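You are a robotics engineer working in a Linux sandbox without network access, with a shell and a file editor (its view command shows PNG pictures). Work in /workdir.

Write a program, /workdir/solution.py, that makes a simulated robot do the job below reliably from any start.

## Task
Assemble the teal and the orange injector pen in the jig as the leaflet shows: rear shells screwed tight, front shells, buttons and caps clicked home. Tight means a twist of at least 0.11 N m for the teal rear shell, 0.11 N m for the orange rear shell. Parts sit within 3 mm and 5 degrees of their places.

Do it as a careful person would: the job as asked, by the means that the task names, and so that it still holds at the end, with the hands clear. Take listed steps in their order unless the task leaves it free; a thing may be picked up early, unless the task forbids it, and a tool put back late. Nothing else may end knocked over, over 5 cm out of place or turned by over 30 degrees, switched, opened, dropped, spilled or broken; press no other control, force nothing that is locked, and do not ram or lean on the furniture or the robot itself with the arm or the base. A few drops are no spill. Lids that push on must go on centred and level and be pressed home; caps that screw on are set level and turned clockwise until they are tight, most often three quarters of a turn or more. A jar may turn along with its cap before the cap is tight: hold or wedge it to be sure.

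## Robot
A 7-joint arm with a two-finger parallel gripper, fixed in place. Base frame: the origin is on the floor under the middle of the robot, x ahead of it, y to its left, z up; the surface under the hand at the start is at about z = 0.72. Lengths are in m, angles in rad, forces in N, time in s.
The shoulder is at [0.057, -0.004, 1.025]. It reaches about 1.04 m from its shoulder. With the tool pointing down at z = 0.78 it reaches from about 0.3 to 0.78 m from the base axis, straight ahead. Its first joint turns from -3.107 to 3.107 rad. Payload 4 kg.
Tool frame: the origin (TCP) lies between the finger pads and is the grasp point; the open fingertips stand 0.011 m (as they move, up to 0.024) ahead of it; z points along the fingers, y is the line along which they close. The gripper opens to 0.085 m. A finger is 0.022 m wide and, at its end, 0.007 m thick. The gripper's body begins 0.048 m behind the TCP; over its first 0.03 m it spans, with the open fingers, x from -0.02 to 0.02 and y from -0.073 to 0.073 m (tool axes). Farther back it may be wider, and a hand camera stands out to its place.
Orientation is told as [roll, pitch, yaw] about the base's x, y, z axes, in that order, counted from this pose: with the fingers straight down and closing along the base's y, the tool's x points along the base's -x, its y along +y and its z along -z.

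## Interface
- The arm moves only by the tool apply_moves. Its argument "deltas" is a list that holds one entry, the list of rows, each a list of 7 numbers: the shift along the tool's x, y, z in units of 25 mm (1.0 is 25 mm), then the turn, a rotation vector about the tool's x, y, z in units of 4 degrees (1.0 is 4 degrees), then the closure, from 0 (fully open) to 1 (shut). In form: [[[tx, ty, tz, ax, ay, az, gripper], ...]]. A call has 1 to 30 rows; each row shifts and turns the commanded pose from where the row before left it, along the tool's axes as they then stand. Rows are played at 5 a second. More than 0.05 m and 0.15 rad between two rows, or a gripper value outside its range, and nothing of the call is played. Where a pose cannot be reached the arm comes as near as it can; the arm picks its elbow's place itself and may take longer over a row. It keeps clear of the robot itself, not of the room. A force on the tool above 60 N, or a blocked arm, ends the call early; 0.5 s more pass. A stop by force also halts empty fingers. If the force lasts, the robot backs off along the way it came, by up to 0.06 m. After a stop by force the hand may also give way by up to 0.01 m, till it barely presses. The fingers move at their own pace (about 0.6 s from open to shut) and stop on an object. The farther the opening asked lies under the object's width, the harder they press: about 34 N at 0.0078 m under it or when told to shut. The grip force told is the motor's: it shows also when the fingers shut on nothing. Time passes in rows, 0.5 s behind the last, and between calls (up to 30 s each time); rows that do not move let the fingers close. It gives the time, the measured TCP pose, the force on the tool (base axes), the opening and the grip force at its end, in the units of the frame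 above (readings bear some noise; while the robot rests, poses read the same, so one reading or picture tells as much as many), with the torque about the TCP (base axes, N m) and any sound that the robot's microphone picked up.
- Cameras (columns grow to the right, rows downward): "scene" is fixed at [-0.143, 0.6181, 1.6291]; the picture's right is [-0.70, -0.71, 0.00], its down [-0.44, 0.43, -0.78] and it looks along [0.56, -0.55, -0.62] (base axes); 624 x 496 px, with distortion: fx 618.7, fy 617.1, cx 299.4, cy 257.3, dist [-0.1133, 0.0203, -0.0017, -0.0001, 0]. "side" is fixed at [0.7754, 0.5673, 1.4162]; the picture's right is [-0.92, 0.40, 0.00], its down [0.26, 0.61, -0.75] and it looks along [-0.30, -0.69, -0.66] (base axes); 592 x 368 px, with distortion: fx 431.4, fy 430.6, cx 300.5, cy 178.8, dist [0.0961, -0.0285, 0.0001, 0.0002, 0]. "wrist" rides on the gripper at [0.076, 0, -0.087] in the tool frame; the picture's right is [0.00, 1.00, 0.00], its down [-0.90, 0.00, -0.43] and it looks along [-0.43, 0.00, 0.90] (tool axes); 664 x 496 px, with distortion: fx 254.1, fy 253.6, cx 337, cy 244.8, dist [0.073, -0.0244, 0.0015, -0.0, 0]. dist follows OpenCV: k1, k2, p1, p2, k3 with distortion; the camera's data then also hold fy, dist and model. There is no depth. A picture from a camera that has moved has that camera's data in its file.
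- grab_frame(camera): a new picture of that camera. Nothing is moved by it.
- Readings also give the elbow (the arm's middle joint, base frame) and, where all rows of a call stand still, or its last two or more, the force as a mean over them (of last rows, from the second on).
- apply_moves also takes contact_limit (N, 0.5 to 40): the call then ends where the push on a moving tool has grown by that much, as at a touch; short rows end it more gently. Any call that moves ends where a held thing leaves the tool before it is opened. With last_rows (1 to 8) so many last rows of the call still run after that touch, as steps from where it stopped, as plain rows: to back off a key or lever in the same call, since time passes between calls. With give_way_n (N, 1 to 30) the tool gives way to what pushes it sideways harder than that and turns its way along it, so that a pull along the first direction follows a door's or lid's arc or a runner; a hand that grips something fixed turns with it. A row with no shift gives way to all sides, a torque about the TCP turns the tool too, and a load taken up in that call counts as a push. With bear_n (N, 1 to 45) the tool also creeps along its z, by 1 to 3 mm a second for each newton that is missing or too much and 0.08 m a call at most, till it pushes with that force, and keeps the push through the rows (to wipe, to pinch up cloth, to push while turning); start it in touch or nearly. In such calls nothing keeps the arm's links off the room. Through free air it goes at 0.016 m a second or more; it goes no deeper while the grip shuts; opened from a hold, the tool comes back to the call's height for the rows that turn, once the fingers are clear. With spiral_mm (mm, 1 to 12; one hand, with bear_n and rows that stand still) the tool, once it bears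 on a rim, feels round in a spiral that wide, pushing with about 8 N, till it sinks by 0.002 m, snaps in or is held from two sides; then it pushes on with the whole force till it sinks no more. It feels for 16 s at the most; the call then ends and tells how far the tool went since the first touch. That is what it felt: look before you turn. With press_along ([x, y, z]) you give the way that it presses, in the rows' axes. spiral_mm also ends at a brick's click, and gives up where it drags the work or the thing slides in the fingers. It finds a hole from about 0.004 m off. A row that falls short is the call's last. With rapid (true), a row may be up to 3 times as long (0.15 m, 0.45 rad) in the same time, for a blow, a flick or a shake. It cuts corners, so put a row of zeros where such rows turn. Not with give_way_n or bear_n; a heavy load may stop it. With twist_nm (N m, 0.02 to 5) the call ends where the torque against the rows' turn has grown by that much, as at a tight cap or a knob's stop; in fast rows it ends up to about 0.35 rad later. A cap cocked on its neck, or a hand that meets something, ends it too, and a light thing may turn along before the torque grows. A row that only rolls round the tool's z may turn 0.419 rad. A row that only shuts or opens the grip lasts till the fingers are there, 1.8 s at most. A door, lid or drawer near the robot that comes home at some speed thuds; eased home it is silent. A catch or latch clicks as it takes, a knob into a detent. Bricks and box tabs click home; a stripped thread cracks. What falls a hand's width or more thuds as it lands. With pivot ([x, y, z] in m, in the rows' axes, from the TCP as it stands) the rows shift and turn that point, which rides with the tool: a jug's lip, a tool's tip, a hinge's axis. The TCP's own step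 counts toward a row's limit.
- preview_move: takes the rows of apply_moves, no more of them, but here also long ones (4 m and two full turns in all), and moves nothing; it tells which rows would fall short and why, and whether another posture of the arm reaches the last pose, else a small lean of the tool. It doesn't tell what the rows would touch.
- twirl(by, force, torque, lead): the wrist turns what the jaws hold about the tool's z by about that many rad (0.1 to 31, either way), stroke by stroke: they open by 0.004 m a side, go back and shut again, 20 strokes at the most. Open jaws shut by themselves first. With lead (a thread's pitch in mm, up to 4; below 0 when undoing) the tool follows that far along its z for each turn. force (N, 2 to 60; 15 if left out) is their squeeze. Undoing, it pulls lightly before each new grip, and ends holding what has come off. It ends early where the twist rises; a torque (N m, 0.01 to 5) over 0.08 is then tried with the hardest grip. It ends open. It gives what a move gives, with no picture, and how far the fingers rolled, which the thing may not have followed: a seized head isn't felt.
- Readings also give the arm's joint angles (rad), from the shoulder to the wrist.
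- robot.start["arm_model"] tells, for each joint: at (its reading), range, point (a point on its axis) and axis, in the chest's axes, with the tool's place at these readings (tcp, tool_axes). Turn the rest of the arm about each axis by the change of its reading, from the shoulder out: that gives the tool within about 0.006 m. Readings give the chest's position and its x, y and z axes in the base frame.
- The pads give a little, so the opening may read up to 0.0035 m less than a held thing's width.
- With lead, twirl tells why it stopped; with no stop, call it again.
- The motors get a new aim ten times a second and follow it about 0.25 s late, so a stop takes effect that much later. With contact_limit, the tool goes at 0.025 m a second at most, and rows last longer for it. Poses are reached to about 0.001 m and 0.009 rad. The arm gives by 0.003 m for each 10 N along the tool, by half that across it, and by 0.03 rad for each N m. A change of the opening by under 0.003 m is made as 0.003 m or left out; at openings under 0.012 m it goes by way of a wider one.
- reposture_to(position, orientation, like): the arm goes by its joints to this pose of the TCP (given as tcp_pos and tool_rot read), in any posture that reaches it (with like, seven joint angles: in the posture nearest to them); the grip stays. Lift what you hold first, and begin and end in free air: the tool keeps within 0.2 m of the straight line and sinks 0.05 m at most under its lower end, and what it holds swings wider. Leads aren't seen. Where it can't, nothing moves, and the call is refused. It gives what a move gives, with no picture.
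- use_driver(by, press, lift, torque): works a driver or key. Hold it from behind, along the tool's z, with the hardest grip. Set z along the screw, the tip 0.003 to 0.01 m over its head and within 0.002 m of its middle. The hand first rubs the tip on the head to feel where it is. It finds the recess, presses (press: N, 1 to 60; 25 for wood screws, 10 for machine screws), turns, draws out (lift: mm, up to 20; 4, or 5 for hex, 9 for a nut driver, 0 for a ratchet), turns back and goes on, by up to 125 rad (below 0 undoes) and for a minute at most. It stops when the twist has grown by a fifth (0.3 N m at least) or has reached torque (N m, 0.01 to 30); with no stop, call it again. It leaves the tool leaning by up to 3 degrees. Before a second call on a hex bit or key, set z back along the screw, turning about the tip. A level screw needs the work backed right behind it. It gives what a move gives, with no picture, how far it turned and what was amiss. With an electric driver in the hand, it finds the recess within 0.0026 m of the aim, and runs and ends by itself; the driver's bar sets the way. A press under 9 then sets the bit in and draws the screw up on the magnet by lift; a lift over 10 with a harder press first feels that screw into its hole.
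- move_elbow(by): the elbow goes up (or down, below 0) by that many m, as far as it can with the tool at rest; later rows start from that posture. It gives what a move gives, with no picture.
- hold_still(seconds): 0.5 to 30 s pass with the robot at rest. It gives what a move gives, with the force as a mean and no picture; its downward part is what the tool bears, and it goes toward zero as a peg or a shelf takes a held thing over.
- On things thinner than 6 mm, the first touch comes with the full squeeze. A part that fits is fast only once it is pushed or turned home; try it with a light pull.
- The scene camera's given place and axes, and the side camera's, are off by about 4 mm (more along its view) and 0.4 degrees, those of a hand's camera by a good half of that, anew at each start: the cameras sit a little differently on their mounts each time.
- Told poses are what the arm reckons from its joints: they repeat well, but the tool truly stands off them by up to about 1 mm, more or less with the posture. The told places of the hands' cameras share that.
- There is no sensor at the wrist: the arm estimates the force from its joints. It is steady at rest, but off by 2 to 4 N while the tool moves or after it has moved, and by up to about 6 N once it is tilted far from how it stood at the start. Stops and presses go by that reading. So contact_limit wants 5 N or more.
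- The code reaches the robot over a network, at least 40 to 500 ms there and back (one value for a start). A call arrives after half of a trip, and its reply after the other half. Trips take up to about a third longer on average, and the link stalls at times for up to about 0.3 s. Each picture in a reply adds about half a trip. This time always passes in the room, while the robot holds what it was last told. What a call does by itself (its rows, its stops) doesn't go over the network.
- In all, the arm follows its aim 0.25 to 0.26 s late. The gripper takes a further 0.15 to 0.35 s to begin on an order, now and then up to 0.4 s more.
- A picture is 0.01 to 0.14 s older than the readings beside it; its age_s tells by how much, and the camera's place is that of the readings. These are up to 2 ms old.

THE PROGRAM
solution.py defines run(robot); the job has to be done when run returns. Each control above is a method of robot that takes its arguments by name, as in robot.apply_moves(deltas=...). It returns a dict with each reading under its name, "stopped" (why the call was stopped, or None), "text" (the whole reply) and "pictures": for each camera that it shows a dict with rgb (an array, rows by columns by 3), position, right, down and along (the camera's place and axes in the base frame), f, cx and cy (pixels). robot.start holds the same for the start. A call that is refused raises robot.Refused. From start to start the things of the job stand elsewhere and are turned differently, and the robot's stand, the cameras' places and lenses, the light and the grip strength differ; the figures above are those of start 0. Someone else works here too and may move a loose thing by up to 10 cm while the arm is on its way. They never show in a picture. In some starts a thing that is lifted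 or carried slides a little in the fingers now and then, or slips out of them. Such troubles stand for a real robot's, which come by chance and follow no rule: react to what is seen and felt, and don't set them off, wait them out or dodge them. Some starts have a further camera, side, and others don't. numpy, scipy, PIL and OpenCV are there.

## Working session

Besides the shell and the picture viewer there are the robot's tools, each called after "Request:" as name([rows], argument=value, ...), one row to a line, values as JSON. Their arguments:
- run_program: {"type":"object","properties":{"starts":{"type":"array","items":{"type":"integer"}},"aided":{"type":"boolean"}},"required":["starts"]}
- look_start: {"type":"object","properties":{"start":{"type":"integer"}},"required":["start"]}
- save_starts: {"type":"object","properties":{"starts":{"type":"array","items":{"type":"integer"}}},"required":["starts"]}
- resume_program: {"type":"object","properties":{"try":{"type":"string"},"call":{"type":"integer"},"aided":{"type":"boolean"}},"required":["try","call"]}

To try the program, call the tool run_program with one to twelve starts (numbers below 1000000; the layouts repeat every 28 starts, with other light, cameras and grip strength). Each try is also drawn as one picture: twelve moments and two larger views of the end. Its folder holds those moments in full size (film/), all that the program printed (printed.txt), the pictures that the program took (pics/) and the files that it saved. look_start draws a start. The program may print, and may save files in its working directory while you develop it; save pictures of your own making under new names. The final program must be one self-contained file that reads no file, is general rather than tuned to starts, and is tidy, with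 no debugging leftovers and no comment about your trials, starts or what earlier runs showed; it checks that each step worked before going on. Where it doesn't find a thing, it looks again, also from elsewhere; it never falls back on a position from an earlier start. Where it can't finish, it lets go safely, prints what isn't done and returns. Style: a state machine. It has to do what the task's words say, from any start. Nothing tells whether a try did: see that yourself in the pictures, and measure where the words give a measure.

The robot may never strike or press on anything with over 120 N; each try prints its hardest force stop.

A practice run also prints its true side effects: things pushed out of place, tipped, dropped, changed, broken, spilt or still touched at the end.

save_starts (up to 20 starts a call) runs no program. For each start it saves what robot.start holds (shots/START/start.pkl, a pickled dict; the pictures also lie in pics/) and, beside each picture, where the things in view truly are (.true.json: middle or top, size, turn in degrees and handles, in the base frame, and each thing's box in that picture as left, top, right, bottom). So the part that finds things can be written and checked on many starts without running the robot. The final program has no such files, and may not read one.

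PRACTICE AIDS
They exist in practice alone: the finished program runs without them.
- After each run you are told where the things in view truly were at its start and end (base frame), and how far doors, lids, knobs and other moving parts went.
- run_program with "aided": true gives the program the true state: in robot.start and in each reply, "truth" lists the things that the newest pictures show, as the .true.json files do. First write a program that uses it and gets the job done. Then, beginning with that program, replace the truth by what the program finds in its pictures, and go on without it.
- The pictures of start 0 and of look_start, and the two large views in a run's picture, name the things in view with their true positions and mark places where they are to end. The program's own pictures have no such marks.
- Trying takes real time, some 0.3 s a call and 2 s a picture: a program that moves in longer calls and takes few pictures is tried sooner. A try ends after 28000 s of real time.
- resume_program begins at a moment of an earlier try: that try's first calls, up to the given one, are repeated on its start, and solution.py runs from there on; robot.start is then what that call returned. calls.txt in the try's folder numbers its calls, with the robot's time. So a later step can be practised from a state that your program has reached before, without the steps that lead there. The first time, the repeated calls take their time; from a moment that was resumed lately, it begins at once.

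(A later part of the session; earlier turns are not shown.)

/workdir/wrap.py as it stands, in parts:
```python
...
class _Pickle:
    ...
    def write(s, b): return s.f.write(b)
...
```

```bash
cd /workdir && cat src/1_shapes.py src/4_arm.py
```

```text
"""Assembles the teal and the orange injector pen in the jig, in the order of the leaflet.

Everything is found with the hand camera: the parts are solids of revolution that are matched by colour
and then fitted to the edges in the pictures. Grasps and paths are planned over a height map of the
table. The job itself is the state machine in class Job, at the end of the file.
"""
from contextlib import suppress
from copy import copy
from dataclasses import dataclass, replace
from functools import lru_cache
from itertools import product

import cv2
import numpy as np
from scipy.spatial.transform import Rotation, Slerp

MM = 1e-3
UP = np.array([0.0, 0.0, 1.0])
TABLE = 0.72
PLATE = TABLE + 12 * MM                     # top of the trays and of the jig
AREA = np.array([[0.2, -0.7], [1.05, 0.7]])  # corners of the region that is searched and mapped
COLOURS = ("teal", "orange")


# ---------------------------------------------------------------- geometry

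def unit(v):
    return v / np.maximum(np.linalg.norm(v, axis=-1, keepdims=True), 1e-12)


def turn(rotvec):
    return Rotation.from_rotvec(rotvec).as_matrix()


def across(axis):
    """Two unit vectors at right angles to an axis and to each other."""
    u = unit(np.cross(axis, [1.0, 0, 0] if abs(axis[0]) < 0.8 else [0, 1.0, 0]))
    return u, np.cross(axis, u)


def level(angle):
    return np.stack([np.cos(angle), np.sin(angle), np.zeros_like(angle)], -1)


def ramp(x, zero, one):
    return np.clip((x - zero) / (one - zero), 0, 1)


def disc(radius):
    k = np.arange(-int(radius), int(radius) + 1)
    return (np.hypot(k[:, None], k) <= radius).astype(np.uint8)


def grid(cell):
    """Middles of the cells that cover AREA, as an array of x by y by 2."""
    x, y = (np.arange(lo + cell / 2, hi, cell) for lo, hi in AREA.T)
    return np.stack(np.meshgrid(x, y, indexing="ij"), -1)


def at_height(xy, z):
    return np.concatenate([xy, np.broadcast_to(z, xy.shape[:-1])[..., None]], -1)


def frame(axes, origin):
    """Poses as 4 by 4 matrices."""
    pose = np.zeros(np.broadcast_shapes(np.shape(axes)[:-2], np.shape(origin)[:-1]) + (4, 4))
    pose[..., :3, :3], pose[..., :3, 3], pose[..., 3, 3] = axes, origin, 1
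    return pose


def raised(pose, rise):
    return frame(pose[..., :3, :3], pose[..., :3, 3] + np.multiply.outer(rise, UP))


def placed(pose, points):
    """Where points that ride with a pose, or with each of many, come to lie."""
    return points @ pose[..., :3, :3].swapaxes(-1, -2) + pose[..., None, :3, 3]


def pierce(origins, ways, bands):
    """Where rays enter and leave cylinders (rows of base, axis, length, radius), in units of their ways."""
    base, axis, length, radius = bands[:, :3], bands[:, 3:6], bands[:, 6], bands[:, 7]
    h = origins @ axis.T - (base * axis).sum(1)
    dh = ways @ axis.T
    dh = np.where(abs(dh) < 1e-9, 1e-9, dh)
    a = (ways * ways).sum(1)[:, None] - dh * dh + 1e-12
    b = (origins * ways).sum(1)[:, None] - ways @ base.T - h * dh
    c = (origins * origins).sum(1)[:, None] - 2 * origins @ base.T + (base * base).sum(1) - h * h - radius ** 2
    square = b * b - a * c
    root = np.sqrt(np.maximum(square, 0))
    ends = -h / dh, (length - h) / dh
    enter = np.maximum((-b - root) / a, np.minimum(*ends))
    leave = np.minimum((-b + root) / a, np.maximum(*ends))
    return np.where((square > 0) & (leave > enter), enter, np.inf), leave


# ---------------------------------------------------------------- the things on the table

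class Shape:
    """A solid of revolution: bands of (top, radius, look) from the bottom up, and its rims (height, radius), in mm."""

    def __init__(self, bands, rims, hole=0.0):
        self.tops = np.array([band[0] for band in bands]) * MM
        self.bottoms = np.r_[0, self.tops[:-1]]
        self.radii = np.array([band[1] for band in bands]) * MM
        self.looks = [band[2] for band in bands]
        self.rims = np.array(rims).reshape(-1, 2) * MM
        self.hole = hole * MM
        self.length, self.radius = self.tops[-1], self.radii.max()


SHAPES = {
    "nose cap": Shape([(32, 14.55, "hue")], [(0.4, 14.55), (31.6, 14.55), (31.6, 11.2)]),
    "front shell": Shape(
        [(28, 11.1, "pale"), (34, 14.6, "pale"), (56, 14.6, "hue"), (62, 14.6, "pale"), (70, 11.1, "pale")],
        [(0.4, 11.1), (28, 14.6), (34, 14.6), (56, 14.6), (62, 14.6), (69.3, 11.1), (69.3, 7.55)]),
    "syringe": Shape(
        [(18, 4.5, "pale"), (40, 7.1, None), (78, 7.35, "hue"), (80, 7.1, None), (82, 10.3, None)],
        [(0.3, 4.5), (40, 7.35), (81, 10.3)]),
    "plunger rod": Shape(
        [(24.5, 5.2, "pale"), (33.5, 8.9, "pale"), (58, 5.2, "pale")],
        [(0.6, 5.2), (24.7, 8.9), (33.3, 8.9), (57.4, 5.2)]),
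    "spring": Shape([(34, 7.6, "wire")], []),
    "rear shell": Shape(
        [(22, 14.55, "pale"), (68, 14.55, "hue"), (76, 14.55, "pale"), (84, 7.9, "pale")],
        [(0.3, 14.55), (22, 14.55), (68, 14.55), (76, 14.55), (83.8, 7.9)]),
    "trigger button": Shape([(15, 10.5, "hue"), (16, 9.6, "hue")], [(0.2, 10.5), (15, 10.5)]),
    "safety cap": Shape(
        [(0.4, 14.7, "hue"), (3, 14.7, "pale"), (21, 14.7, "hue"), (22, 12.8, "hue")], [(0.2, 14.7), (22, 12.8)]),
    "nest": Shape([(16, 19.85, "hue")], [(0, 19.85), (15.7, 19.85), (15.7, 15)], hole=15),
    "tall tube": Shape([(36, 11.5, None)], []),
    "short tube": Shape([(16, 9.5, None)], []),
    "peg": Shape([(12, 5, None)], []),
    "stud": Shape([(5, 7, None)], []),
    "low ring": Shape([(4, 17, None)], [], hole=15),
    "socket": Shape([(16, 18, None)], [], hole=15),
}
PARTS = list(SHAPES)[:8]                    # in the order of the leaflet
COLOURLESS = ("plunger rod", "spring")


@dataclass(eq=False)
class Thing:
    """A part, a nest or a post of a tray. Its axis runs from its base (the end that belongs below) to its top."""
    kind: str
    colour: str
    base: np.ndarray
    axis: np.ndarray

    def __str__(self):
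        return f"{self.colour} {self.kind}" if self.colour else self.kind

    @property
    def name(self):
        return self.kind, self.colour

    @property
    def shape(self):
        return SHAPES[self.kind]

    @property
    def centre(self):
        return self.base + self.axis * self.shape.length / 2

    @property
    def upright(self):
        return self.axis[2] > 0.9

    @property
    def lying(self):
        return abs(self.axis[2]) < 0.9

    @property
    def top(self):
        return max(hull[:, 2].max() for hull in self.hulls())

    @property
    def bands(self):
        s = self.shape
        return np.c_[self.base + s.bottoms[:, None] * self.axis, np.tile(self.axis, (len(s.tops), 1)),
                     s.tops - s.bottoms, s.radii]

    @property
    def pose(self):
        """A frame at the base with z along the axis, and y level."""
        y = unit(np.cross(self.axis, UP if self.lying else self.base))
        return frame(np.c_[np.cross(y, self.axis), y, self.axis], self.base)

    def moved(self, pose):
        return Thing(self.kind, self.colour, placed(pose, self.base[None])[0], pose[:3, :3] @ self.axis)

    def flip(self):
        self.base, self.axis = self.base + self.axis * self.shape.length, -self.axis

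    def hulls(self, margin=0.0):
        """For each band, points on its lower and on its upper rim."""
        u, v = across(self.axis)
        t = np.linspace(0, 2 * np.pi, 16, endpoint=False)[:, None]
        for band in self.bands:
            ring = band[:3] + (band[7] + margin) * (np.cos(t) * u + np.sin(t) * v)
            yield np.concatenate([ring, ring + band[6] * self.axis])

    def shift(self, twist):
        """Moves the thing by a shift and a turn about its centre."""
        centre = self.centre + twist[:3]
        self.axis = turn(twist[3:]) @ self.axis
        self.base = centre - self.axis * self.shape.length / 2

    def skin(self, gap, margin=0.0):
        """Points on circles about the axis, along the whole length."""
        s, (u, v) = self.shape, across(self.axis)
        points = []
        for bottom, top, radius in zip(s.bottoms, s.tops, s.radii + margin):
            h = np.linspace(bottom, top, int((top - bottom) / gap) + 2)[:, None, None]
            t = np.linspace(0, 2 * np.pi, max(8, int(2 * np.pi * radius / gap)), endpoint=False)[:, None]
            points.append((self.base + h * self.axis + radius * (np.cos(t) * u + np.sin(t) * v)).reshape(-1, 3))
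        return np.concatenate(points)

    def outline(self, eye, gap=1.5 * MM):
        """Points on the rims and on the contour as seen from a place, with their tangents."""
        s, (u, v) = self.shape, across(self.axis)
        points, tangents = [np.zeros((0, 3))], [np.zeros((0, 3))]
        for h, radius in s.rims:
            t = np.linspace(0, 2 * np.pi, int(2 * np.pi * radius / gap), endpoint=False)[:, None]
            points.append(self.base + h * self.axis + radius * (np.cos(t) * u + np.sin(t) * v))
            tangents.append(np.cos(t) * v - np.sin(t) * u)
        out = eye - self.base
        out -= (out @ self.axis) * self.axis
        side = np.cross(self.axis, unit(out))
        for bottom, top, radius in zip(s.bottoms, s.tops, s.radii):
            cos = radius / max(np.linalg.norm(out), 1e-9)
            h = np.arange(bottom + gap / 2, top, gap)[:, None]
            for sign in (1, -1) if cos < 0.75 else ():
                way = cos * unit(out) + sign * np.sqrt(1 - cos ** 2) * side
                points.append(self.base + h * self.axis + radius * way)
                tangents.append(np.tile(self.axis, (len(h), 1)))
        return np.concatenate(points), np.concatenate(tangents)


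@dataclass(eq=False)
class Plate:
    """A tray or the jig: a rectangle that stands 12 mm above the table."""
    middle: np.ndarray
    heading: float
    half: np.ndarray

    def local(self, xy):
        return (xy - self.middle) @ turn(UP * self.heading)[:2, :2]

    def place(self, local):
        return local @ turn(UP * self.heading)[:2, :2].T + self.middle

    def outside(self, xy):
        """How far points lie outside the rim; below 0 on the plate."""
        return (abs(self.local(xy)) - self.half).max(-1)


# ---------------------------------------------------------------- the hand

CAMERA = np.array([76, 0, -87]) * MM        # its place in the tool frame


def fingertip(opening):
    """How far the fingertips stand ahead of the TCP."""
    return np.sqrt(57.5 ** 2 - (opening / MM / 2 - 5.7) ** 2) * MM - 33 * MM


def hand_boxes(opening):
    """The hand as boxes (lowest corner, highest corner) in the tool frame; the last four lie behind the camera."""
    y, tip = opening / MM / 2, fingertip(opening) / MM
    finger = np.array([[(-11, y, tip - 37.5), (11, y + 8, tip)],
                       [(-11, y + 8, tip - 37.5), (11, y + 12.5, tip - 7)],
                       [(-14, y + 8, tip - 45), (14, y + 17, tip - 32)],
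                       [(-20, y + 1, tip - 60), (20, y + 32, tip - 39)],
                       [(-20, y, -95), (20, max(y + 32, 65), tip - 57)]])
    other = finger * (1, -1, 1)
    body = np.array([[(-20, -30, -95), (20, 30, -50)],
                     [(-58, -40, -120), (40, 40, -84)],
                     [(40, -16, -120), (98, 16, -81)],
                     [(-42, -48, -165), (80, 48, -135)],
                     [(-46, -50, -330), (46, 50, -120)]])
    return np.sort(np.concatenate([finger, other, body]), 1) * MM


# ---------------------------------------------------------------- the arm

SHOULDER = np.array([0.06, 0.0, 1.025])
UPPER_ARM, FOREARM, HAND = 0.4208, 0.3143, 0.3095
REACH = 0.722                               # from the shoulder to the wrist, with the elbow still a little bent
STROKE = 85 * MM
GIVE = 0.7 * MM                             # how far the arm yields to each newton from below
SPLAY = 0.13                                # how far outward it then yields, as a share of that
TOLD_ZERO = np.diag([-1.0, 1.0, -1.0])      # the tool's axes when roll, pitch and yaw read 0
CAMERA_AHEAD = np.diag([1.0, -1.0, -1.0])


class Setback(Exception):
    """A step did not go as it should."""


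def pose_of(stances):
    """The tool's poses for stances: (distance, bearing, height, lean outward, lean to the left, heading).

    A stance is told from the robot's axis. At heading 0 the camera is on the far side of the hand."""
    distance, bearing, height, out, left, heading = np.moveaxis(np.array(stances, float), -1, 0)
    axes = (turn(np.multiply.outer(bearing, UP)) @ turn(np.stack([left, -out, 0 * out], -1))
            @ turn(np.multiply.outer(heading, UP)) @ CAMERA_AHEAD)
    return frame(axes, at_height(distance[..., None] * level(bearing)[..., :2], height))


def stance_of(poses):
    x, y, z = poses[:, :3, 3].T
    bearing = np.arctan2(y, x)
    axes = turn(-bearing[:, None] * UP) @ poses[:, :3, :3] @ CAMERA_AHEAD
    lean = unit(np.cross(UP, axes[:, :, 2])) * np.arccos(axes[:, 2, 2:].clip(-1, 1))
    twist = turn(-lean) @ axes
    return np.c_[np.hypot(x, y), bearing, z, -lean[:, 1], lean[:, 0], np.arctan2(twist[:, 1, 0], twist[:, 0, 0])]


def wrist_of(poses):
    return poses[:, :3, 3] - HAND * poses[:, :3, 2] - SHOULDER


def strain(poses):
    """How awkward each pose is for the arm; infinite where the arm cannot take it."""
    stance, wrist = stance_of(poses), wrist_of(poses)
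    lean, heading, span = np.hypot(stance[:, 3], stance[:, 4]), stance[:, 5], np.linalg.norm(wrist, axis=1)
    way = unit(wrist)
    along = ((UPPER_ARM ** 2 - FOREARM ** 2 + span ** 2) / (2 * span)).clip(-UPPER_ARM, UPPER_ARM)[:, None]
    forearm = unit(wrist - along * way - np.sqrt(UPPER_ARM ** 2 - along ** 2) * unit(UP - way * way[:, 2:]))
    bend = np.arccos((forearm * poses[:, :3, 2]).sum(1).clip(-1, 1))
    downward = (np.cross(forearm, poses[:, :3, 2]) * unit(np.cross(UP, way))).sum(1)
    possible = (span > 0.29) & (span < REACH) & (lean < 1.1) & (bend < 1.9) & (abs(heading) < 2.7)
    cost = 1.5 * lean + 2 * lean ** 2 + 0.15 * heading ** 2 + ramp(span, 0.68, REACH) + 6 * ramp(downward, 0.3, -0.3)
    return np.where(possible, cost, np.inf)


def paced(poses, shift=45 * MM, spin=0.13):
    """Poses along the way through the given ones, a row apart, that start and end gently."""
    turns = Rotation.from_matrix(poses[:, :3, :3])
    steps = np.maximum(np.linalg.norm(np.diff(poses[:, :3, 3], axis=0), axis=1) / shift,
                       (turns[:-1].inv() * turns[1:]).magnitude() / spin)
    marks = np.r_[0, np.cumsum(steps + 1e-9)]
    sizes = np.ones(int(marks[-1] + 2))
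    sizes[[0, -1]] = 0.5
    at = (np.cumsum(sizes) / sizes.sum() * marks[-1]).clip(0, marks[-1])
    origins = np.array([np.interp(at, marks, x) for x in poses[:, :3, 3].T]).T
    return list(frame(Slerp(marks, turns)(at).as_matrix(), origins))


class Arm:
    """Turns poses into rows, and keeps the newest readings."""

    def __init__(self, robot):
        self.robot = robot
        self.heard = ""
        self.read(robot.start)
        self.aim, self.aim_opening = self.pose, STROKE

    def read(self, reply):
        self.pose = frame(Rotation.from_euler("xyz", reply["tool_rot"]).as_matrix() @ TOLD_ZERO, reply["tcp_pos"])
        self.opening = reply["width"]
        self.stopped = reply["stopped"] or ("out of reach" if "out of reach" in reply["text"] else None)
        self.force = np.array(reply["contact_force"])
        self.heard += str(reply.get("heard", ""))

    def play(self, poses, **options):
        """Goes through the poses, one in each row; False if a call was stopped."""
        rows, closure = [], float(np.clip(1 - self.aim_opening / STROKE, 0, 1))
        for pose in poses:
            step, self.aim = np.linalg.inv(self.aim) @ pose, pose
            spin = Rotation.from_matrix(step[:3, :3]).as_rotvec(degrees=True)
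            rows.append(np.r_[step[:3, 3] / (25 * MM), spin / 4, closure].tolist())
        for first in range(0, len(rows), 30):
            self.read(self.robot.apply_moves(deltas=[rows[first:first + 30]], **options))
            if self.stopped:
                self.aim = self.pose
                return False
        return True

    def go(self, *legs):
        """Moves through free air along legs of poses, and comes to rest at the end of the last."""
        poses = [self.aim]
        for leg in legs:
            leg = np.concatenate([poses[-1][None], np.reshape(leg, (-1, 4, 4))])
            poses += paced(leg) if np.ptp(leg, axis=0).max() > 1e-4 else []
        if not self.play(poses[1:] + poses[-1:]):
            raise Setback(f"the arm was stopped ({self.stopped})")
        self.settle()

    def settle(self):
        """Draws the reckoned aim toward the measured pose, so that the two cannot drift apart."""
        miss = self.pose[:3, 3] - self.aim[:3, 3]
        spin = Rotation.from_matrix(self.pose[:3, :3] @ self.aim[:3, :3].T).as_rotvec()
        share = 0.3 if np.linalg.norm(miss) < 2 * MM and np.linalg.norm(spin) < 0.015 else 1.0
        self.aim = frame(turn(share * spin) @ self.aim[:3, :3], self.aim[:3, 3] + share * miss)

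    def feel(self, pose, limit):
        """Moves straight toward a pose; True if it met a force of the limit on the way."""
        return not self.play(paced(np.array([self.aim, pose])), contact_limit=limit)

    def bear(self, poses, force, **options):
        """Builds up a downward push, keeps it through the poses, and takes it off; False if the call was stopped."""
        way = -UP - SPLAY * unit(self.aim[:3, 3] * (1, 1, 0))
        through = self.play([self.aim] * 8 + list(poses), bear_n=force,
                            press_along=(unit(way) @ self.aim[:3, :3]).tolist(), **options)
        back = -way * GIVE * max(self.force[2] - 2, 0)
        self.play([frame(self.aim[:3, :3], self.aim[:3, 3] + back)] * 2)
        self.aim = self.pose
        return through

    def rolled(self, angle):
        """Poses, a row apart, that roll the tool about its own axis."""
        steps = np.linspace(0, angle, 2 + int(abs(angle) / 0.41))[1:]
        return list(self.aim @ frame(turn(steps[:, None] * UP), np.zeros(3)))

    def grip(self, opening):
        self.aim_opening = opening
        self.play([self.aim])

    def unfold(self, stance):
        """Goes by the joints to a stance, with the elbow up."""
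        pose = pose_of(stance)
        angles = Rotation.from_matrix(pose[:3, :3] @ TOLD_ZERO).as_euler("xyz")
        self.read(self.robot.reposture_to(position=pose[:3, 3].tolist(), orientation=angles.tolist(),
                                          like=[float(stance[1]), 0.4, 0.0, 1.4, 0.0, 1.3, float(stance[5])]))
        self.aim = self.pose

    def look(self, mount):
        return View(self.robot.grab_frame(camera="wrist")["pictures"]["wrist"], self.pose, self.opening, mount)
```

```bash
cd /workdir && python3 - <<'E'
import random,glob,re
used={int(re.search(r'start(\d+)',d).group(1)) for d in glob.glob('runs/*_start*')}
r=random.SystemRandom()
lay=list(range(28)); r.shuffle(lay)
st=[28*r.randrange(300,35000)+l for l in lay]
assert not set(st)&used
print(st); print(lay)
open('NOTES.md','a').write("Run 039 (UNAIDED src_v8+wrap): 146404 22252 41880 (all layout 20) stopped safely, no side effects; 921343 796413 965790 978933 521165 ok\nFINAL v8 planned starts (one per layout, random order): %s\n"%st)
E
md5sum solution.py final_v8.py
```

```text
[596862, 25879, 823755, 556590, 127136, 75449, 918553, 965657, 319859, 931180, 294728, 318301, 737456, 613005, 665915, 849578, 884469, 893875, 761016, 972562, 916158, 252233, 591735, 302772, 611514, 636150, 895355, 769380]
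[14, 7, 23, 6, 16, 17, 13, 21, 15, 12, 0, 25, 20, 1, 19, 2, 5, 3, 4, 10, 26, 9, 11, 8, 22, 18, 27, 24]
74390fb333a66dc5d268964d65850ce4  solution.py
74390fb333a66dc5d268964d65850ce4  final_v8.py
```

Request:
run_program(starts=[596862,25879,823755,556590,127136,75449,918553,965657,319859,931180,294728,318301])

```text
start 596862: the program ran to its end; ended at 932 s after 496 calls; force stops 0; side effects: none; picture: runs/040_start596862/film.png
truly, at the start (base frame, m): teal nose cap middle [0.472, 0.078, 0.748], turned -112.0 degrees; teal labelled syringe middle [0.665, -0.203, 0.761], turned 82.0 degrees; plunger rod middle [0.632, 0.091, 0.761], turned 49.0 degrees; drive spring middle [0.721, 0.156, 0.737], turned 164.0 degrees; orange nose cap middle [0.484, -0.338, 0.748], turned -106.0 degrees; orange labelled syringe middle [0.491, -0.382, 0.773], turned 150.0 degrees; plunger rod middle [0.727, -0.324, 0.749], turned -127.0 degrees; drive spring middle [0.463, -0.061, 0.737], turned -85.0 degrees; teal front shell middle [0.574, 0.166, 0.767], turned -112.0 degrees; teal rear shell middle [0.632, 0.143, 0.774], turned -112.0 degrees; teal trigger button middle [0.517, 0.189, 0.74], turned -112.0 degrees; teal safety cap middle [0.53, 0.055, 0.743], turned -112.0 degrees; orange front shell middle [0.511, -0.471, 0.767], turned -106.0 degrees; orange rear shell middle [0.57, -0.488, 0.774], turned -106.0 degrees; orange trigger button middle [0.451, -0.454, 0.74], turned -106.0 degrees; orange safety cap middle [0.543, -0.355, 0.743], turned -106.0 degrees
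truly, at the end (base frame, m): teal nose cap middle [0.576, -0.11, 0.748], turned -178.0 degrees; teal labelled syringe middle [0.576, -0.11, 0.78], turned 57.0 degrees; plunger rod middle [0.576, -0.11, 0.832], turned -61.0 degrees; drive spring middle [0.576, -0.201, 0.853], turned 69.0 degrees; orange nose cap middle [0.575, -0.2, 0.748], turned -92.0 degrees; orange labelled syringe middle [0.575, -0.2, 0.78], turned 121.0 degrees; plunger rod middle [0.576, -0.2, 0.832], turned -174.0 degrees; drive spring middle [0.575, -0.111, 0.853], turned -148.0 degrees; teal front shell middle [0.576, -0.11, 0.771], turned 176.0 degrees; teal rear shell middle [0.576, -0.11, 0.84], turned 149.0 degrees; teal trigger button middle [0.576, -0.11, 0.883], turned -128.0 degrees; teal safety cap middle [0.576, -0.11, 0.886], turned -158.0 degrees; orange front shell middle [0.575, -0.2, 0.771], turned -143.0 degrees; orange rear shell middle [0.575, -0.2, 0.84], turned 152.0 degrees; orange trigger button middle [0.575, -0.2, 0.883], turned -95.0 degrees; orange safety cap middle [0.575, -0.2, 0.886], turned -108.0 degrees
Both pens are assembled.

start 25879: the program ran to its end; ended at 997 s after 544 calls; force stops 0; side effects: none; picture: runs/040_start25879/film.png
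truly, at the start (base frame, m): teal nose cap middle [0.539, 0.163, 0.748], turned -111.0 degrees; teal labelled syringe middle [0.636, 0.037, 0.761], turned -127.0 degrees; plunger rod middle [0.778, -0.042, 0.749], turned 96.0 degrees; drive spring middle [0.68, 0.152, 0.749], turned 137.0 degrees; orange nose cap middle [0.624, -0.178, 0.748], turned -88.0 degrees; orange labelled syringe middle [0.728, 0.003, 0.773], turned -104.0 degrees; plunger rod middle [0.604, -0.053, 0.749], turned 73.0 degrees; drive spring middle [0.648, -0.065, 0.737], turned 123.0 degrees; teal front shell middle [0.639, 0.253, 0.767], turned -111.0 degrees; teal rear shell middle [0.697, 0.231, 0.774], turned -111.0 degrees; teal trigger button middle [0.575, 0.294, 0.74], turned -66.0 degrees; teal safety cap middle [0.597, 0.141, 0.743], turned -111.0 degrees; orange front shell middle [0.689, -0.296, 0.767], turned -88.0 degrees; orange rear shell middle [0.751, -0.294, 0.774], turned -88.0 degrees; orange trigger button middle [0.627, -0.298, 0.74], turned -88.0 degrees; orange safety cap middle [0.686, -0.176, 0.743], turned -88.0 degrees
truly, at the end (base frame, m): teal nose cap middle [0.725, 0.041, 0.748], turned -170.0 degrees; teal labelled syringe middle [0.725, 0.041, 0.78], turned -174.0 degrees; plunger rod middle [0.726, -0.05, 0.832], turned -60.0 degrees; drive spring middle [0.726, 0.041, 0.853], turned -155.0 degrees; orange nose cap middle [0.726, -0.05, 0.748], turned -127.0 degrees; orange labelled syringe middle [0.726, -0.05, 0.78], turned -157.0 degrees; plunger rod middle [0.725, 0.041, 0.832], turned 36.0 degrees; drive spring middle [0.726, -0.05, 0.853], turned 45.0 degrees; teal front shell middle [0.725, 0.041, 0.771], turned -161.0 degrees; teal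 rear shell middle [0.725, 0.041, 0.84], turned -127.0 degrees; teal trigger button middle [0.725, 0.041, 0.883], turned -151.0 degrees; teal safety cap middle [0.725, 0.041, 0.887], turned -106.0 degrees; orange front shell middle [0.725, -0.05, 0.771], turned -119.0 degrees; orange rear shell middle [0.725, -0.05, 0.84], turned -122.0 degrees; orange trigger button middle [0.725, -0.05, 0.883], turned -82.0 degrees; orange safety cap middle [0.726, -0.05, 0.887], turned -93.0 degrees
Both pens are assembled.

start 823755: the program ran to its end; ended at 1014 s after 566 calls; force stops 0; side effects: none; picture: runs/040_start823755/film.png
truly, at the start (base frame, m): teal nose cap middle [0.649, 0.113, 0.748], turned -91.0 degrees; teal labelled syringe middle [0.85, 0.283, 0.761], turned -113.0 degrees; plunger rod middle [0.573, 0.116, 0.749], turned 133.0 degrees; drive spring middle [0.724, -0.13, 0.749], turned -115.0 degrees; orange nose cap middle [0.623, -0.224, 0.748], turned -112.0 degrees; orange labelled syringe middle [0.83, -0.036, 0.761], turned -50.0 degrees; plunger rod middle [0.656, 0.023, 0.749], turned 124.0 degrees; drive spring middle [0.731, -0.062, 0.749], turned 81.0 degrees; teal front shell middle [0.712, 0.232, 0.767], turned -91.0 degrees; teal rear shell middle [0.774, 0.232, 0.774], turned -91.0 degrees; teal trigger button middle [0.65, 0.233, 0.74], turned -91.0 degrees; teal safety cap middle [0.711, 0.112, 0.743], turned -91.0 degrees; orange front shell middle [0.634, -0.359, 0.767], turned -112.0 degrees; orange rear shell middle [0.691, -0.382, 0.774], turned -112.0 degrees; orange trigger button middle [0.577, -0.335, 0.74], turned -112.0 degrees; orange safety cap middle [0.68, -0.248, 0.743], turned -112.0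 degrees
truly, at the end (base frame, m): teal nose cap middle [0.726, -0.009, 0.748], turned -151.0 degrees; teal labelled syringe middle [0.726, -0.01, 0.78], turned -155.0 degrees; plunger rod middle [0.726, -0.099, 0.832], turned 57.0 degrees; drive spring middle [0.727, -0.099, 0.853], turned 159.0 degrees; orange nose cap middle [0.726, -0.099, 0.748], turned -152.0 degrees; orange labelled syringe middle [0.726, -0.099, 0.78], turned 144.0 degrees; plunger rod middle [0.726, -0.01, 0.832], turned 72.0 degrees; drive spring middle [0.727, -0.01, 0.853], turned -8.0 degrees; teal front shell middle [0.726, -0.009, 0.771], turned -160.0 degrees; teal rear shell middle [0.726, -0.009, 0.84], turned -158.0 degrees; teal trigger button middle [0.726, -0.009, 0.883], turned -124.0 degrees; teal safety cap middle [0.726, -0.009, 0.886], turned -71.0 degrees; orange front shell middle [0.726, -0.099, 0.771], turned -143.0 degrees; orange rear shell middle [0.725, -0.099, 0.84], turned -129.0 degrees; orange trigger button middle [0.725, -0.099, 0.883], turned -104.0 degrees; orange safety cap middle [0.725, -0.099, 0.886], turned -71.0 degrees
Both pens are assembled.

start 556590: the program ran to its end; ended at 1048 s after 551 calls; force stops 0; side effects: none; picture: runs/040_start556590/film.png
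truly, at the start (base frame, m): teal nose cap middle [0.573, 0.15, 0.748], turned -90.0 degrees; teal labelled syringe middle [0.518, 0.312, 0.761], turned 10.0 degrees; plunger rod middle [0.741, 0.265, 0.749], turned -115.0 degrees; drive spring middle [0.738, 0.061, 0.737], turned 21.0 degrees; orange nose cap middle [0.543, -0.178, 0.748], turned -83.0 degrees; orange labelled syringe middle [0.565, -0.021, 0.761], turned -60.0 degrees; plunger rod middle [0.742, -0.224, 0.729], turned -85.0 degrees; drive spring middle [0.675, -0.009, 0.737], turned 125.0 degrees; teal front shell middle [0.635, 0.27, 0.767], turned -90.0 degrees; teal rear shell middle [0.697, 0.27, 0.774], turned -90.0 degrees; teal trigger button middle [0.573, 0.27, 0.74], turned -90.0 degrees; teal safety cap middle [0.635, 0.15, 0.743], turned -90.0 degrees; orange front shell middle [0.621, -0.289, 0.767], turned -83.0 degrees; orange rear shell middle [0.682, -0.281, 0.774], turned -83.0 degrees; orange trigger button middle [0.541, -0.285, 0.74], turned -145.0 degrees; orange safety cap middle [0.605, -0.17, 0.743], turned -83.0 degrees
truly, at the end (base frame, m): teal nose cap middle [0.626, 0.04, 0.748], turned -151.0 degrees; teal labelled syringe middle [0.626, 0.04, 0.78], turned -66.0 degrees; plunger rod middle [0.625, -0.049, 0.832], turned 29.0 degrees; drive spring middle [0.627, 0.04, 0.853], turned -51.0 degrees; orange nose cap middle [0.625, -0.05, 0.748], turned -110.0 degrees; orange labelled syringe middle [0.626, -0.049, 0.78], turned -104.0 degrees; plunger rod middle [0.626, 0.041, 0.832], turned -80.0 degrees; drive spring middle [0.626, -0.049, 0.853], turned 109.0 degrees; teal front shell middle [0.626, 0.04, 0.771], turned -160.0 degrees; teal rear shell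 middle [0.626, 0.04, 0.84], turned -111.0 degrees; teal trigger button middle [0.626, 0.04, 0.883], turned -80.0 degrees; teal safety cap middle [0.626, 0.04, 0.887], turned -55.0 degrees; orange front shell middle [0.625, -0.05, 0.771], turned -103.0 degrees; orange rear shell middle [0.625, -0.05, 0.84], turned -106.0 degrees; orange trigger button middle [0.625, -0.05, 0.883], turned -136.0 degrees; orange safety cap middle [0.625, -0.05, 0.886], turned -87.0 degrees
Both pens are assembled.

start 127136: the program ran to its end; ended at 1125 s after 562 calls; force stops 0; side effects: none; picture: runs/040_start127136/film.png
truly, at the start (base frame, m): teal nose cap middle [0.531, 0.173, 0.748], turned -128.0 degrees; teal labelled syringe middle [0.529, -0.012, 0.761], turned -89.0 degrees; plunger rod middle [0.618, 0.114, 0.761], turned 171.0 degrees; drive spring middle [0.718, -0.058, 0.737], turned -145.0 degrees; orange nose cap middle [0.443, -0.244, 0.748], turned -76.0 degrees; orange labelled syringe middle [0.714, -0.413, 0.761], turned 114.0 degrees; plunger rod middle [0.65, -0.107, 0.761], turned -107.0 degrees; drive spring middle [0.413, -0.336, 0.728], turned 105.0 degrees; teal front shell middle [0.654, 0.23, 0.767], turned -128.0 degrees; teal rear shell middle [0.703, 0.192, 0.774], turned -128.0 degrees; teal trigger button middle [0.626, 0.273, 0.74], turned 101.0 degrees; teal safety cap middle [0.58, 0.135, 0.743], turned -128.0 degrees; orange front shell middle [0.533, -0.345, 0.767], turned -76.0 degrees; orange rear shell middle [0.593, -0.33, 0.774], turned -76.0 degrees; orange trigger button middle [0.473, -0.36, 0.74], turned -76.0 degrees; orange safety cap middle [0.503, -0.229, 0.743], turned -76.0 degrees
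truly, at the end (base frame, m): teal nose cap middle [0.626, -0.01, 0.748], turned 147.0 degrees; teal labelled syringe middle [0.625, -0.01, 0.78], turned -154.0 degrees; plunger rod middle [0.626, -0.01, 0.832], turned 92.0 degrees; drive spring middle [0.625, -0.01, 0.853], turned -148.0 degrees; orange nose cap middle [0.625, -0.1, 0.748], turned -102.0 degrees; orange labelled syringe middle [0.626, -0.099, 0.78], turned -152.0 degrees; plunger rod middle [0.626, -0.099, 0.832], turned -152.0 degrees; drive spring middle [0.627, -0.099, 0.853], turned -153.0 degrees; teal front shell middle [0.626, -0.01, 0.771], turned 160.0 degrees; teal rear shell middle [0.626, -0.01, 0.84], turned 75.0 degrees; teal trigger button middle [0.626, -0.01, 0.883], turned 62.0 degrees; teal safety cap middle [0.626, -0.01, 0.886], turned -111.0 degrees; orange front shell middle [0.625, -0.1, 0.771], turned -99.0 degrees; orange rear shell middle [0.625, -0.1, 0.84], turned -52.0 degrees; orange trigger button middle [0.625, -0.1, 0.883], turned -64.0 degrees; orange safety cap middle [0.625, -0.1, 0.886], turned -90.0 degrees
Both pens are assembled.

start 75449: the program ran to its end; ended at 958 s after 522 calls; force stops 0; side effects: none; picture: runs/040_start75449/film.png
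truly, at the start (base frame, m): teal nose cap middle [0.496, 0.178, 0.748], turned -91.0 degrees; teal labelled syringe middle [0.715, 0.186, 0.761], turned 33.0 degrees; plunger rod middle [0.707, 0.321, 0.749], turned 28.0 degrees; drive spring middle [0.603, 0.259, 0.749], turned -84.0 degrees; orange nose cap middle [0.473, -0.224, 0.748], turned -65.0 degrees; orange labelled syringe middle [0.629, 0.041, 0.761], turned 102.0 degrees; plunger rod middle [0.592, -0.128, 0.749], turned 85.0 degrees; drive spring middle [0.543, -0.102, 0.737], turned -166.0 degrees; teal front shell middle [0.56, 0.297, 0.767], turned -91.0 degrees; teal rear shell middle [0.622, 0.295, 0.774], turned -91.0 degrees; teal trigger button middle [0.498, 0.298, 0.74], turned -91.0 degrees; teal safety cap middle [0.558, 0.177, 0.743], turned -91.0 degrees; orange front shell middle [0.579, -0.308, 0.767], turned -65.0 degrees; orange rear shell middle [0.635, -0.282, 0.774], turned -65.0 degrees; orange trigger button middle [0.54, -0.337, 0.74], turned 166.0 degrees; orange safety cap middle [0.529, -0.198, 0.743], turned -65.0 degrees
truly, at the end (base frame, m): teal nose cap middle [0.575, 0.04, 0.748], turned -163.0 degrees; teal labelled syringe middle [0.575, 0.04, 0.78], turned -33.0 degrees; plunger rod middle [0.576, -0.05, 0.832], turned -57.0 degrees; drive spring middle [0.576, -0.051, 0.853], turned -91.0 degrees; orange nose cap middle [0.575, -0.05, 0.748], turned -105.0 degrees; orange labelled syringe middle [0.576, -0.05, 0.78], turned 23.0 degrees; plunger rod middle [0.575, 0.04, 0.832], turned 59.0 degrees; drive spring middle [0.575, 0.04, 0.853], turned 169.0 degrees; teal front shell middle [0.575, 0.04, 0.771], turned -171.0 degrees; teal rear shell middle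 [0.575, 0.04, 0.84], turned 148.0 degrees; teal trigger button middle [0.575, 0.04, 0.883], turned -103.0 degrees; teal safety cap middle [0.575, 0.04, 0.886], turned -74.0 degrees; orange front shell middle [0.575, -0.05, 0.771], turned -114.0 degrees; orange rear shell middle [0.575, -0.05, 0.84], turned -103.0 degrees; orange trigger button middle [0.575, -0.05, 0.883], turned 72.0 degrees; orange safety cap middle [0.576, -0.05, 0.887], turned -65.0 degrees
Both pens are assembled.

start 918553: the program ran to its end; ended at 955 s after 521 calls; force stops 0; side effects: none; picture: runs/040_start918553/film.png
truly, at the start (base frame, m): teal nose cap middle [0.542, 0.169, 0.748], turned -95.0 degrees; teal labelled syringe middle [0.763, 0.126, 0.761], turned 153.0 degrees; plunger rod middle [0.559, 0.24, 0.761], turned 161.0 degrees; drive spring middle [0.746, 0.248, 0.737], turned 29.0 degrees; orange nose cap middle [0.531, -0.122, 0.748], turned -104.0 degrees; orange labelled syringe middle [0.652, -0.356, 0.761], turned 19.0 degrees; plunger rod middle [0.624, 0.015, 0.761], turned 99.0 degrees; drive spring middle [0.5, -0.065, 0.737], turned 58.0 degrees; teal front shell middle [0.615, 0.282, 0.767], turned -95.0 degrees; teal rear shell middle [0.677, 0.277, 0.774], turned -95.0 degrees; teal trigger button middle [0.553, 0.288, 0.74], turned -95.0 degrees; teal safety cap middle [0.604, 0.163, 0.743], turned -95.0 degrees; orange front shell middle [0.561, -0.254, 0.767], turned -104.0 degrees; orange rear shell middle [0.621, -0.269, 0.774], turned -104.0 degrees; orange trigger button middle [0.501, -0.238, 0.74], turned -104.0 degrees; orange safety cap middle [0.591, -0.138, 0.743], turned -104.0 degrees
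truly, at the end (base frame, m): teal nose cap middle [0.625, 0.04, 0.748], turned -168.0 degrees; teal labelled syringe middle [0.626, 0.04, 0.78], turned -116.0 degrees; plunger rod middle [0.626, -0.05, 0.832], turned 85.0 degrees; drive spring middle [0.625, -0.05, 0.853], turned -88.0 degrees; orange nose cap middle [0.625, -0.049, 0.748], turned -99.0 degrees; orange labelled syringe middle [0.625, -0.049, 0.78], turned -124.0 degrees; plunger rod middle [0.626, 0.04, 0.832], turned 47.0 degrees; drive spring middle [0.626, 0.04, 0.853], turned 58.0 degrees; teal front shell middle [0.625, 0.04, 0.771], turned -172.0 degrees; teal rear shell middle [0.625, 0.04, 0.84], turned 147.0 degrees; teal trigger button middle [0.625, 0.04, 0.883], turned -105.0 degrees; teal safety cap middle [0.625, 0.04, 0.886], turned -62.0 degrees; orange front shell middle [0.625, -0.049, 0.771], turned -132.0 degrees; orange rear shell middle [0.625, -0.049, 0.84], turned -88.0 degrees; orange trigger button middle [0.625, -0.049, 0.883], turned -97.0 degrees; orange safety cap middle [0.625, -0.049, 0.886], turned -111.0 degrees
Both pens are assembled.

start 965657: the program ran to its end; ended at 959 s after 507 calls; force stops 0; side effects: none; picture: runs/040_start965657/film.png
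truly, at the start (base frame, m): teal nose cap middle [0.621, 0.153, 0.748], turned -110.0 degrees; teal labelled syringe middle [0.608, 0.028, 0.761], turned -74.0 degrees; plunger rod middle [0.558, 0.027, 0.749], turned 58.0 degrees; drive spring middle [0.528, 0.195, 0.737], turned 107.0 degrees; orange nose cap middle [0.679, -0.234, 0.748], turned -94.0 degrees; orange labelled syringe middle [0.668, -0.317, 0.773], turned -106.0 degrees; plunger rod middle [0.556, -0.38, 0.749], turned 143.0 degrees; drive spring middle [0.637, -0.156, 0.737], turned 98.0 degrees; teal front shell middle [0.721, 0.244, 0.767], turned -110.0 degrees; teal rear shell middle [0.779, 0.222, 0.774], turned -110.0 degrees; teal trigger button middle [0.663, 0.265, 0.74], turned -110.0 degrees; teal safety cap middle [0.679, 0.131, 0.743], turned -110.0 degrees; orange front shell middle [0.733, -0.358, 0.767], turned -94.0 degrees; orange rear shell middle [0.794, -0.362, 0.774], turned -94.0 degrees; orange trigger button middle [0.671, -0.354, 0.74], turned -94.0 degrees; orange safety cap middle [0.741, -0.238, 0.743], turned -94.0 degrees
truly, at the end (base frame, m): teal nose cap middle [0.676, -0.009, 0.748], turned 177.0 degrees; teal labelled syringe middle [0.676, -0.01, 0.78], turned -120.0 degrees; plunger rod middle [0.676, -0.01, 0.832], turned 11.0 degrees; drive spring middle [0.675, -0.1, 0.853], turned 53.0 degrees; orange nose cap middle [0.675, -0.1, 0.748], turned -107.0 degrees; orange labelled syringe middle [0.675, -0.1, 0.78], turned -143.0 degrees; plunger rod middle [0.675, -0.1, 0.832], turned 174.0 degrees; drive spring middle [0.676, -0.011, 0.853], turned 36.0 degrees; teal front shell middle [0.676, -0.009, 0.771], turned -174.0 degrees; teal rear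 shell middle [0.676, -0.009, 0.84], turned -133.0 degrees; teal trigger button middle [0.676, -0.009, 0.883], turned -103.0 degrees; teal safety cap middle [0.676, -0.009, 0.886], turned -92.0 degrees; orange front shell middle [0.675, -0.1, 0.771], turned -131.0 degrees; orange rear shell middle [0.675, -0.1, 0.84], turned -162.0 degrees; orange trigger button middle [0.675, -0.1, 0.883], turned -91.0 degrees; orange safety cap middle [0.675, -0.099, 0.887], turned -115.0 degrees
Both pens are assembled.

start 319859: the program ran to its end; ended at 1205 s after 609 calls; force stops 0; side effects: none; picture: runs/040_start319859/film.png
truly, at the start (base frame, m): teal nose cap middle [0.469, 0.136, 0.748], turned -90.0 degrees; teal labelled syringe middle [0.468, 0.075, 0.761], turned -144.0 degrees; plunger rod middle [0.436, -0.033, 0.749], turned 99.0 degrees; drive spring middle [0.734, 0.262, 0.737], turned 15.0 degrees; orange nose cap middle [0.549, -0.197, 0.748], turned -95.0 degrees; orange labelled syringe middle [0.462, -0.311, 0.761], turned 105.0 degrees; plunger rod middle [0.502, -0.15, 0.729], turned 89.0 degrees; drive spring middle [0.645, -0.005, 0.737], turned -98.0 degrees; teal front shell middle [0.531, 0.256, 0.767], turned -90.0 degrees; teal rear shell middle [0.593, 0.257, 0.774], turned -90.0 degrees; teal trigger button middle [0.454, 0.266, 0.74], turned 128.0 degrees; teal safety cap middle [0.531, 0.136, 0.743], turned -90.0 degrees; orange front shell middle [0.601, -0.322, 0.767], turned -95.0 degrees; orange rear shell middle [0.662, -0.327, 0.774], turned -95.0 degrees; orange trigger button middle [0.532, -0.298, 0.74], turned 67.0 degrees; orange safety cap middle [0.611, -0.202, 0.743], turned -95.0 degrees
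truly, at the end (base frame, m): teal nose cap middle [0.576, -0.01, 0.748], turned 175.0 degrees; teal labelled syringe middle [0.576, -0.01, 0.78], turned 159.0 degrees; plunger rod middle [0.576, -0.01, 0.832], turned 55.0 degrees; drive spring middle [0.576, -0.101, 0.853], turned -117.0 degrees; orange nose cap middle [0.575, -0.1, 0.748], turned -144.0 degrees; orange labelled syringe middle [0.575, -0.1, 0.78], turned 73.0 degrees; plunger rod middle [0.575, -0.1, 0.832], turned -39.0 degrees; drive spring middle [0.575, -0.01, 0.853], turned -177.0 degrees; teal front shell middle [0.576, -0.01, 0.771], turned -164.0 degrees; teal rear shell middle [0.576, -0.01, 0.84], turned -161.0 degrees; teal trigger button middle [0.576, -0.01, 0.883], turned -172.0 degrees; teal safety cap middle [0.576, -0.01, 0.886], turned -136.0 degrees; orange front shell middle [0.575, -0.1, 0.771], turned -136.0 degrees; orange rear shell middle [0.575, -0.1, 0.84], turned -166.0 degrees; orange trigger button middle [0.575, -0.1, 0.883], turned 114.0 degrees; orange safety cap middle [0.575, -0.1, 0.886], turned -101.0 degrees
Setback in state check: the plunger rod is not seen where it was let go
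Both pens are assembled.

start 931180: the program ran to its end; ended at 958 s after 509 calls; force stops 0; side effects: none; picture: runs/040_start931180/film.png
truly, at the start (base frame, m): teal nose cap middle [0.683, 0.015, 0.748], turned -91.0 degrees; teal labelled syringe middle [0.555, 0.088, 0.761], turned -65.0 degrees; plunger rod middle [0.619, -0.147, 0.749], turned -155.0 degrees; drive spring middle [0.56, 0.009, 0.737], turned 146.0 degrees; orange nose cap middle [0.63, -0.319, 0.748], turned -109.0 degrees; orange labelled syringe middle [0.574, -0.256, 0.761], turned -164.0 degrees; plunger rod middle [0.58, -0.152, 0.749], turned 18.0 degrees; drive spring middle [0.636, -0.364, 0.749], turned -87.0 degrees; teal front shell middle [0.747, 0.134, 0.767], turned -91.0 degrees; teal rear shell middle [0.809, 0.133, 0.774], turned -91.0 degrees; teal trigger button middle [0.685, 0.135, 0.74], turned -91.0 degrees; teal safety cap middle [0.745, 0.014, 0.743], turned -91.0 degrees; orange front shell middle [0.65, -0.453, 0.767], turned -109.0 degrees; orange rear shell middle [0.709, -0.473, 0.774], turned -109.0 degrees; orange trigger button middle [0.583, -0.411, 0.74], turned -42.0 degrees; orange safety cap middle [0.689, -0.339, 0.743], turned -109.0 degrees
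truly, at the end (base frame, m): teal nose cap middle [0.675, -0.11, 0.748], turned -154.0 degrees; teal labelled syringe middle [0.675, -0.11, 0.78], turned -135.0 degrees; plunger rod middle [0.677, -0.199, 0.832], turned 151.0 degrees; drive spring middle [0.676, -0.111, 0.853], turned 68.0 degrees; orange nose cap middle [0.676, -0.2, 0.748], turned -120.0 degrees; orange labelled syringe middle [0.676, -0.2, 0.78], turned 152.0 degrees; plunger rod middle [0.675, -0.11, 0.832], turned -29.0 degrees; drive spring middle [0.676, -0.201, 0.853], turned -139.0 degrees; teal front shell middle [0.675, -0.11, 0.771], turned -163.0 degrees; teal rear shell middle [0.675, -0.11, 0.84], turned -163.0 degrees; teal trigger button middle [0.675, -0.11, 0.883], turned -112.0 degrees; teal safety cap middle [0.676, -0.111, 0.887], turned -132.0 degrees; orange front shell middle [0.676, -0.2, 0.771], turned -143.0 degrees; orange rear shell middle [0.676, -0.2, 0.84], turned -174.0 degrees; orange trigger button middle [0.676, -0.2, 0.883], turned 21.0 degrees; orange safety cap middle [0.676, -0.2, 0.886], turned -129.0 degrees
Both pens are assembled.

start 294728: the program ran to its end; ended at 947 s after 528 calls; force stops 0; side effects: none; picture: runs/040_start294728/film.png
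truly, at the start (base frame, m): teal nose cap middle [0.472, 0.137, 0.748], turned -106.0 degrees; teal labelled syringe middle [0.627, -0.108, 0.773], turned -160.0 degrees; plunger rod middle [0.495, -0.049, 0.749], turned -59.0 degrees; drive spring middle [0.527, -0.131, 0.737], turned -76.0 degrees; orange nose cap middle [0.621, -0.194, 0.748], turned -103.0 degrees; orange labelled syringe middle [0.486, -0.213, 0.761], turned -34.0 degrees; plunger rod middle [0.751, -0.231, 0.761], turned 43.0 degrees; drive spring middle [0.541, -0.082, 0.737], turned 66.0 degrees; teal front shell middle [0.565, 0.235, 0.767], turned -106.0 degrees; teal rear shell middle [0.624, 0.218, 0.774], turned -106.0 degrees; teal trigger button middle [0.505, 0.252, 0.74], turned -106.0 degrees; teal safety cap middle [0.532, 0.12, 0.743], turned -106.0 degrees; orange front shell middle [0.654, -0.325, 0.767], turned -103.0 degrees; orange rear shell middle [0.715, -0.338, 0.774], turned -103.0 degrees; orange trigger button middle [0.572, -0.321, 0.74], turned -136.0 degrees; orange safety cap middle [0.681, -0.208, 0.743], turned -103.0 degrees
truly, at the end (base frame, m): teal nose cap middle [0.625, -0.009, 0.748], turned -171.0 degrees; teal labelled syringe middle [0.625, -0.009, 0.78], turned 163.0 degrees; plunger rod middle [0.625, -0.009, 0.832], turned -105.0 degrees; drive spring middle [0.625, -0.101, 0.853], turned -149.0 degrees; orange nose cap middle [0.625, -0.1, 0.748], turned -140.0 degrees; orange labelled syringe middle [0.626, -0.1, 0.78], turned -66.0 degrees; plunger rod middle [0.626, -0.1, 0.832], turned 2.0 degrees; drive spring middle [0.625, -0.008, 0.853], turned 28.0 degrees; teal front shell middle [0.625, -0.009, 0.771], turned -176.0 degrees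; teal rear shell middle [0.625, -0.009, 0.84], turned -129.0 degrees; teal trigger button middle [0.625, -0.009, 0.883], turned -149.0 degrees; teal safety cap middle [0.625, -0.009, 0.886], turned -89.0 degrees; orange front shell middle [0.625, -0.1, 0.771], turned -131.0 degrees; orange rear shell middle [0.625, -0.1, 0.84], turned -123.0 degrees; orange trigger button middle [0.625, -0.1, 0.883], turned 169.0 degrees; orange safety cap middle [0.625, -0.1, 0.886], turned -125.0 degrees
Both pens are assembled.

start 318301: the program ran to its end; ended at 1005 s after 482 calls; force stops 0; side effects: none; picture: runs/040_start318301/film.png
truly, at the start (base frame, m): teal nose cap middle [0.612, 0.188, 0.748], turned -76.0 degrees; teal labelled syringe middle [0.507, 0.044, 0.761], turned -21.0 degrees; plunger rod middle [0.771, 0.222, 0.749], turned -133.0 degrees; drive spring middle [0.526, 0.299, 0.737], turned -176.0 degrees; orange nose cap middle [0.542, -0.134, 0.748], turned -92.0 degrees; orange labelled syringe middle [0.767, -0.056, 0.761], turned -116.0 degrees; plunger rod middle [0.703, -0.013, 0.749], turned 93.0 degrees; drive spring middle [0.597, -0.217, 0.749], turned 37.0 degrees; teal front shell middle [0.644, 0.319, 0.767], turned -76.0 degrees; teal rear shell middle [0.704, 0.334, 0.774], turned -76.0 degrees; teal trigger button middle [0.583, 0.305, 0.74], turned -76.0 degrees; teal safety cap middle [0.672, 0.203, 0.743], turned -76.0 degrees; orange front shell middle [0.6, -0.256, 0.767], turned -92.0 degrees; orange rear shell middle [0.662, -0.258, 0.774], turned -92.0 degrees; orange trigger button middle [0.538, -0.254, 0.74], turned -92.0 degrees; orange safety cap middle [0.604, -0.136, 0.743], turned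 -92.0 degrees
truly, at the end (base frame, m): teal nose cap middle [0.625, 0.09, 0.748], turned -132.0 degrees; teal labelled syringe middle [0.625, 0.09, 0.78], turned -62.0 degrees; plunger rod middle [0.625, 0.0, 0.832], turned 61.0 degrees; drive spring middle [0.625, 0.09, 0.853], turned 133.0 degrees; orange nose cap middle [0.625, 0.0, 0.748], turned -77.0 degrees; orange labelled syringe middle [0.625, 0.0, 0.78], turned -6.0 degrees; plunger rod middle [0.625, 0.09, 0.832], turned 103.0 degrees; drive spring middle [0.626, 0.0, 0.853], turned 12.0 degrees; teal front shell middle [0.625, 0.09, 0.771], turned -139.0 degrees; teal rear shell middle [0.625, 0.09, 0.84], turned -152.0 degrees; teal trigger button middle [0.625, 0.09, 0.883], turned -96.0 degrees; teal safety cap middle [0.625, 0.09, 0.886], turned -56.0 degrees; orange front shell middle [0.625, 0.0, 0.771], turned -114.0 degrees; orange rear shell middle [0.625, 0.0, 0.84], turned -130.0 degrees; orange trigger button middle [0.625, 0.0, 0.883], turned -52.0 degrees; orange safety cap middle [0.625, 0.0, 0.886], turned -48.0 degrees
Both pens are assembled.
```

```bash
cd /workdir; d=runs/040_start319859; ls $d $d/pics | head -20; ls $d/pics | wc -l; grep -n "reposture" $d/calls.txt; head -3 $d/calls.txt | cut -c1-200
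```

```text
runs/040_start319859:
calls.txt
film
film.png
pics
printed.txt
solution.py

runs/040_start319859/pics:
000_scene.json
000_scene.png
000_side.json
000_side.png
000_wrist.json
000_wrist.png
005_wrist.json
005_wrist.png
007_wrist.json
007_wrist.png
010_wrist.json
328
1:1 3.6 s reposture_to
97:97 215.3 s reposture_to
1 3.6 s reposture_to
2 4.5 s apply_moves
3 7.8 s apply_moves
```

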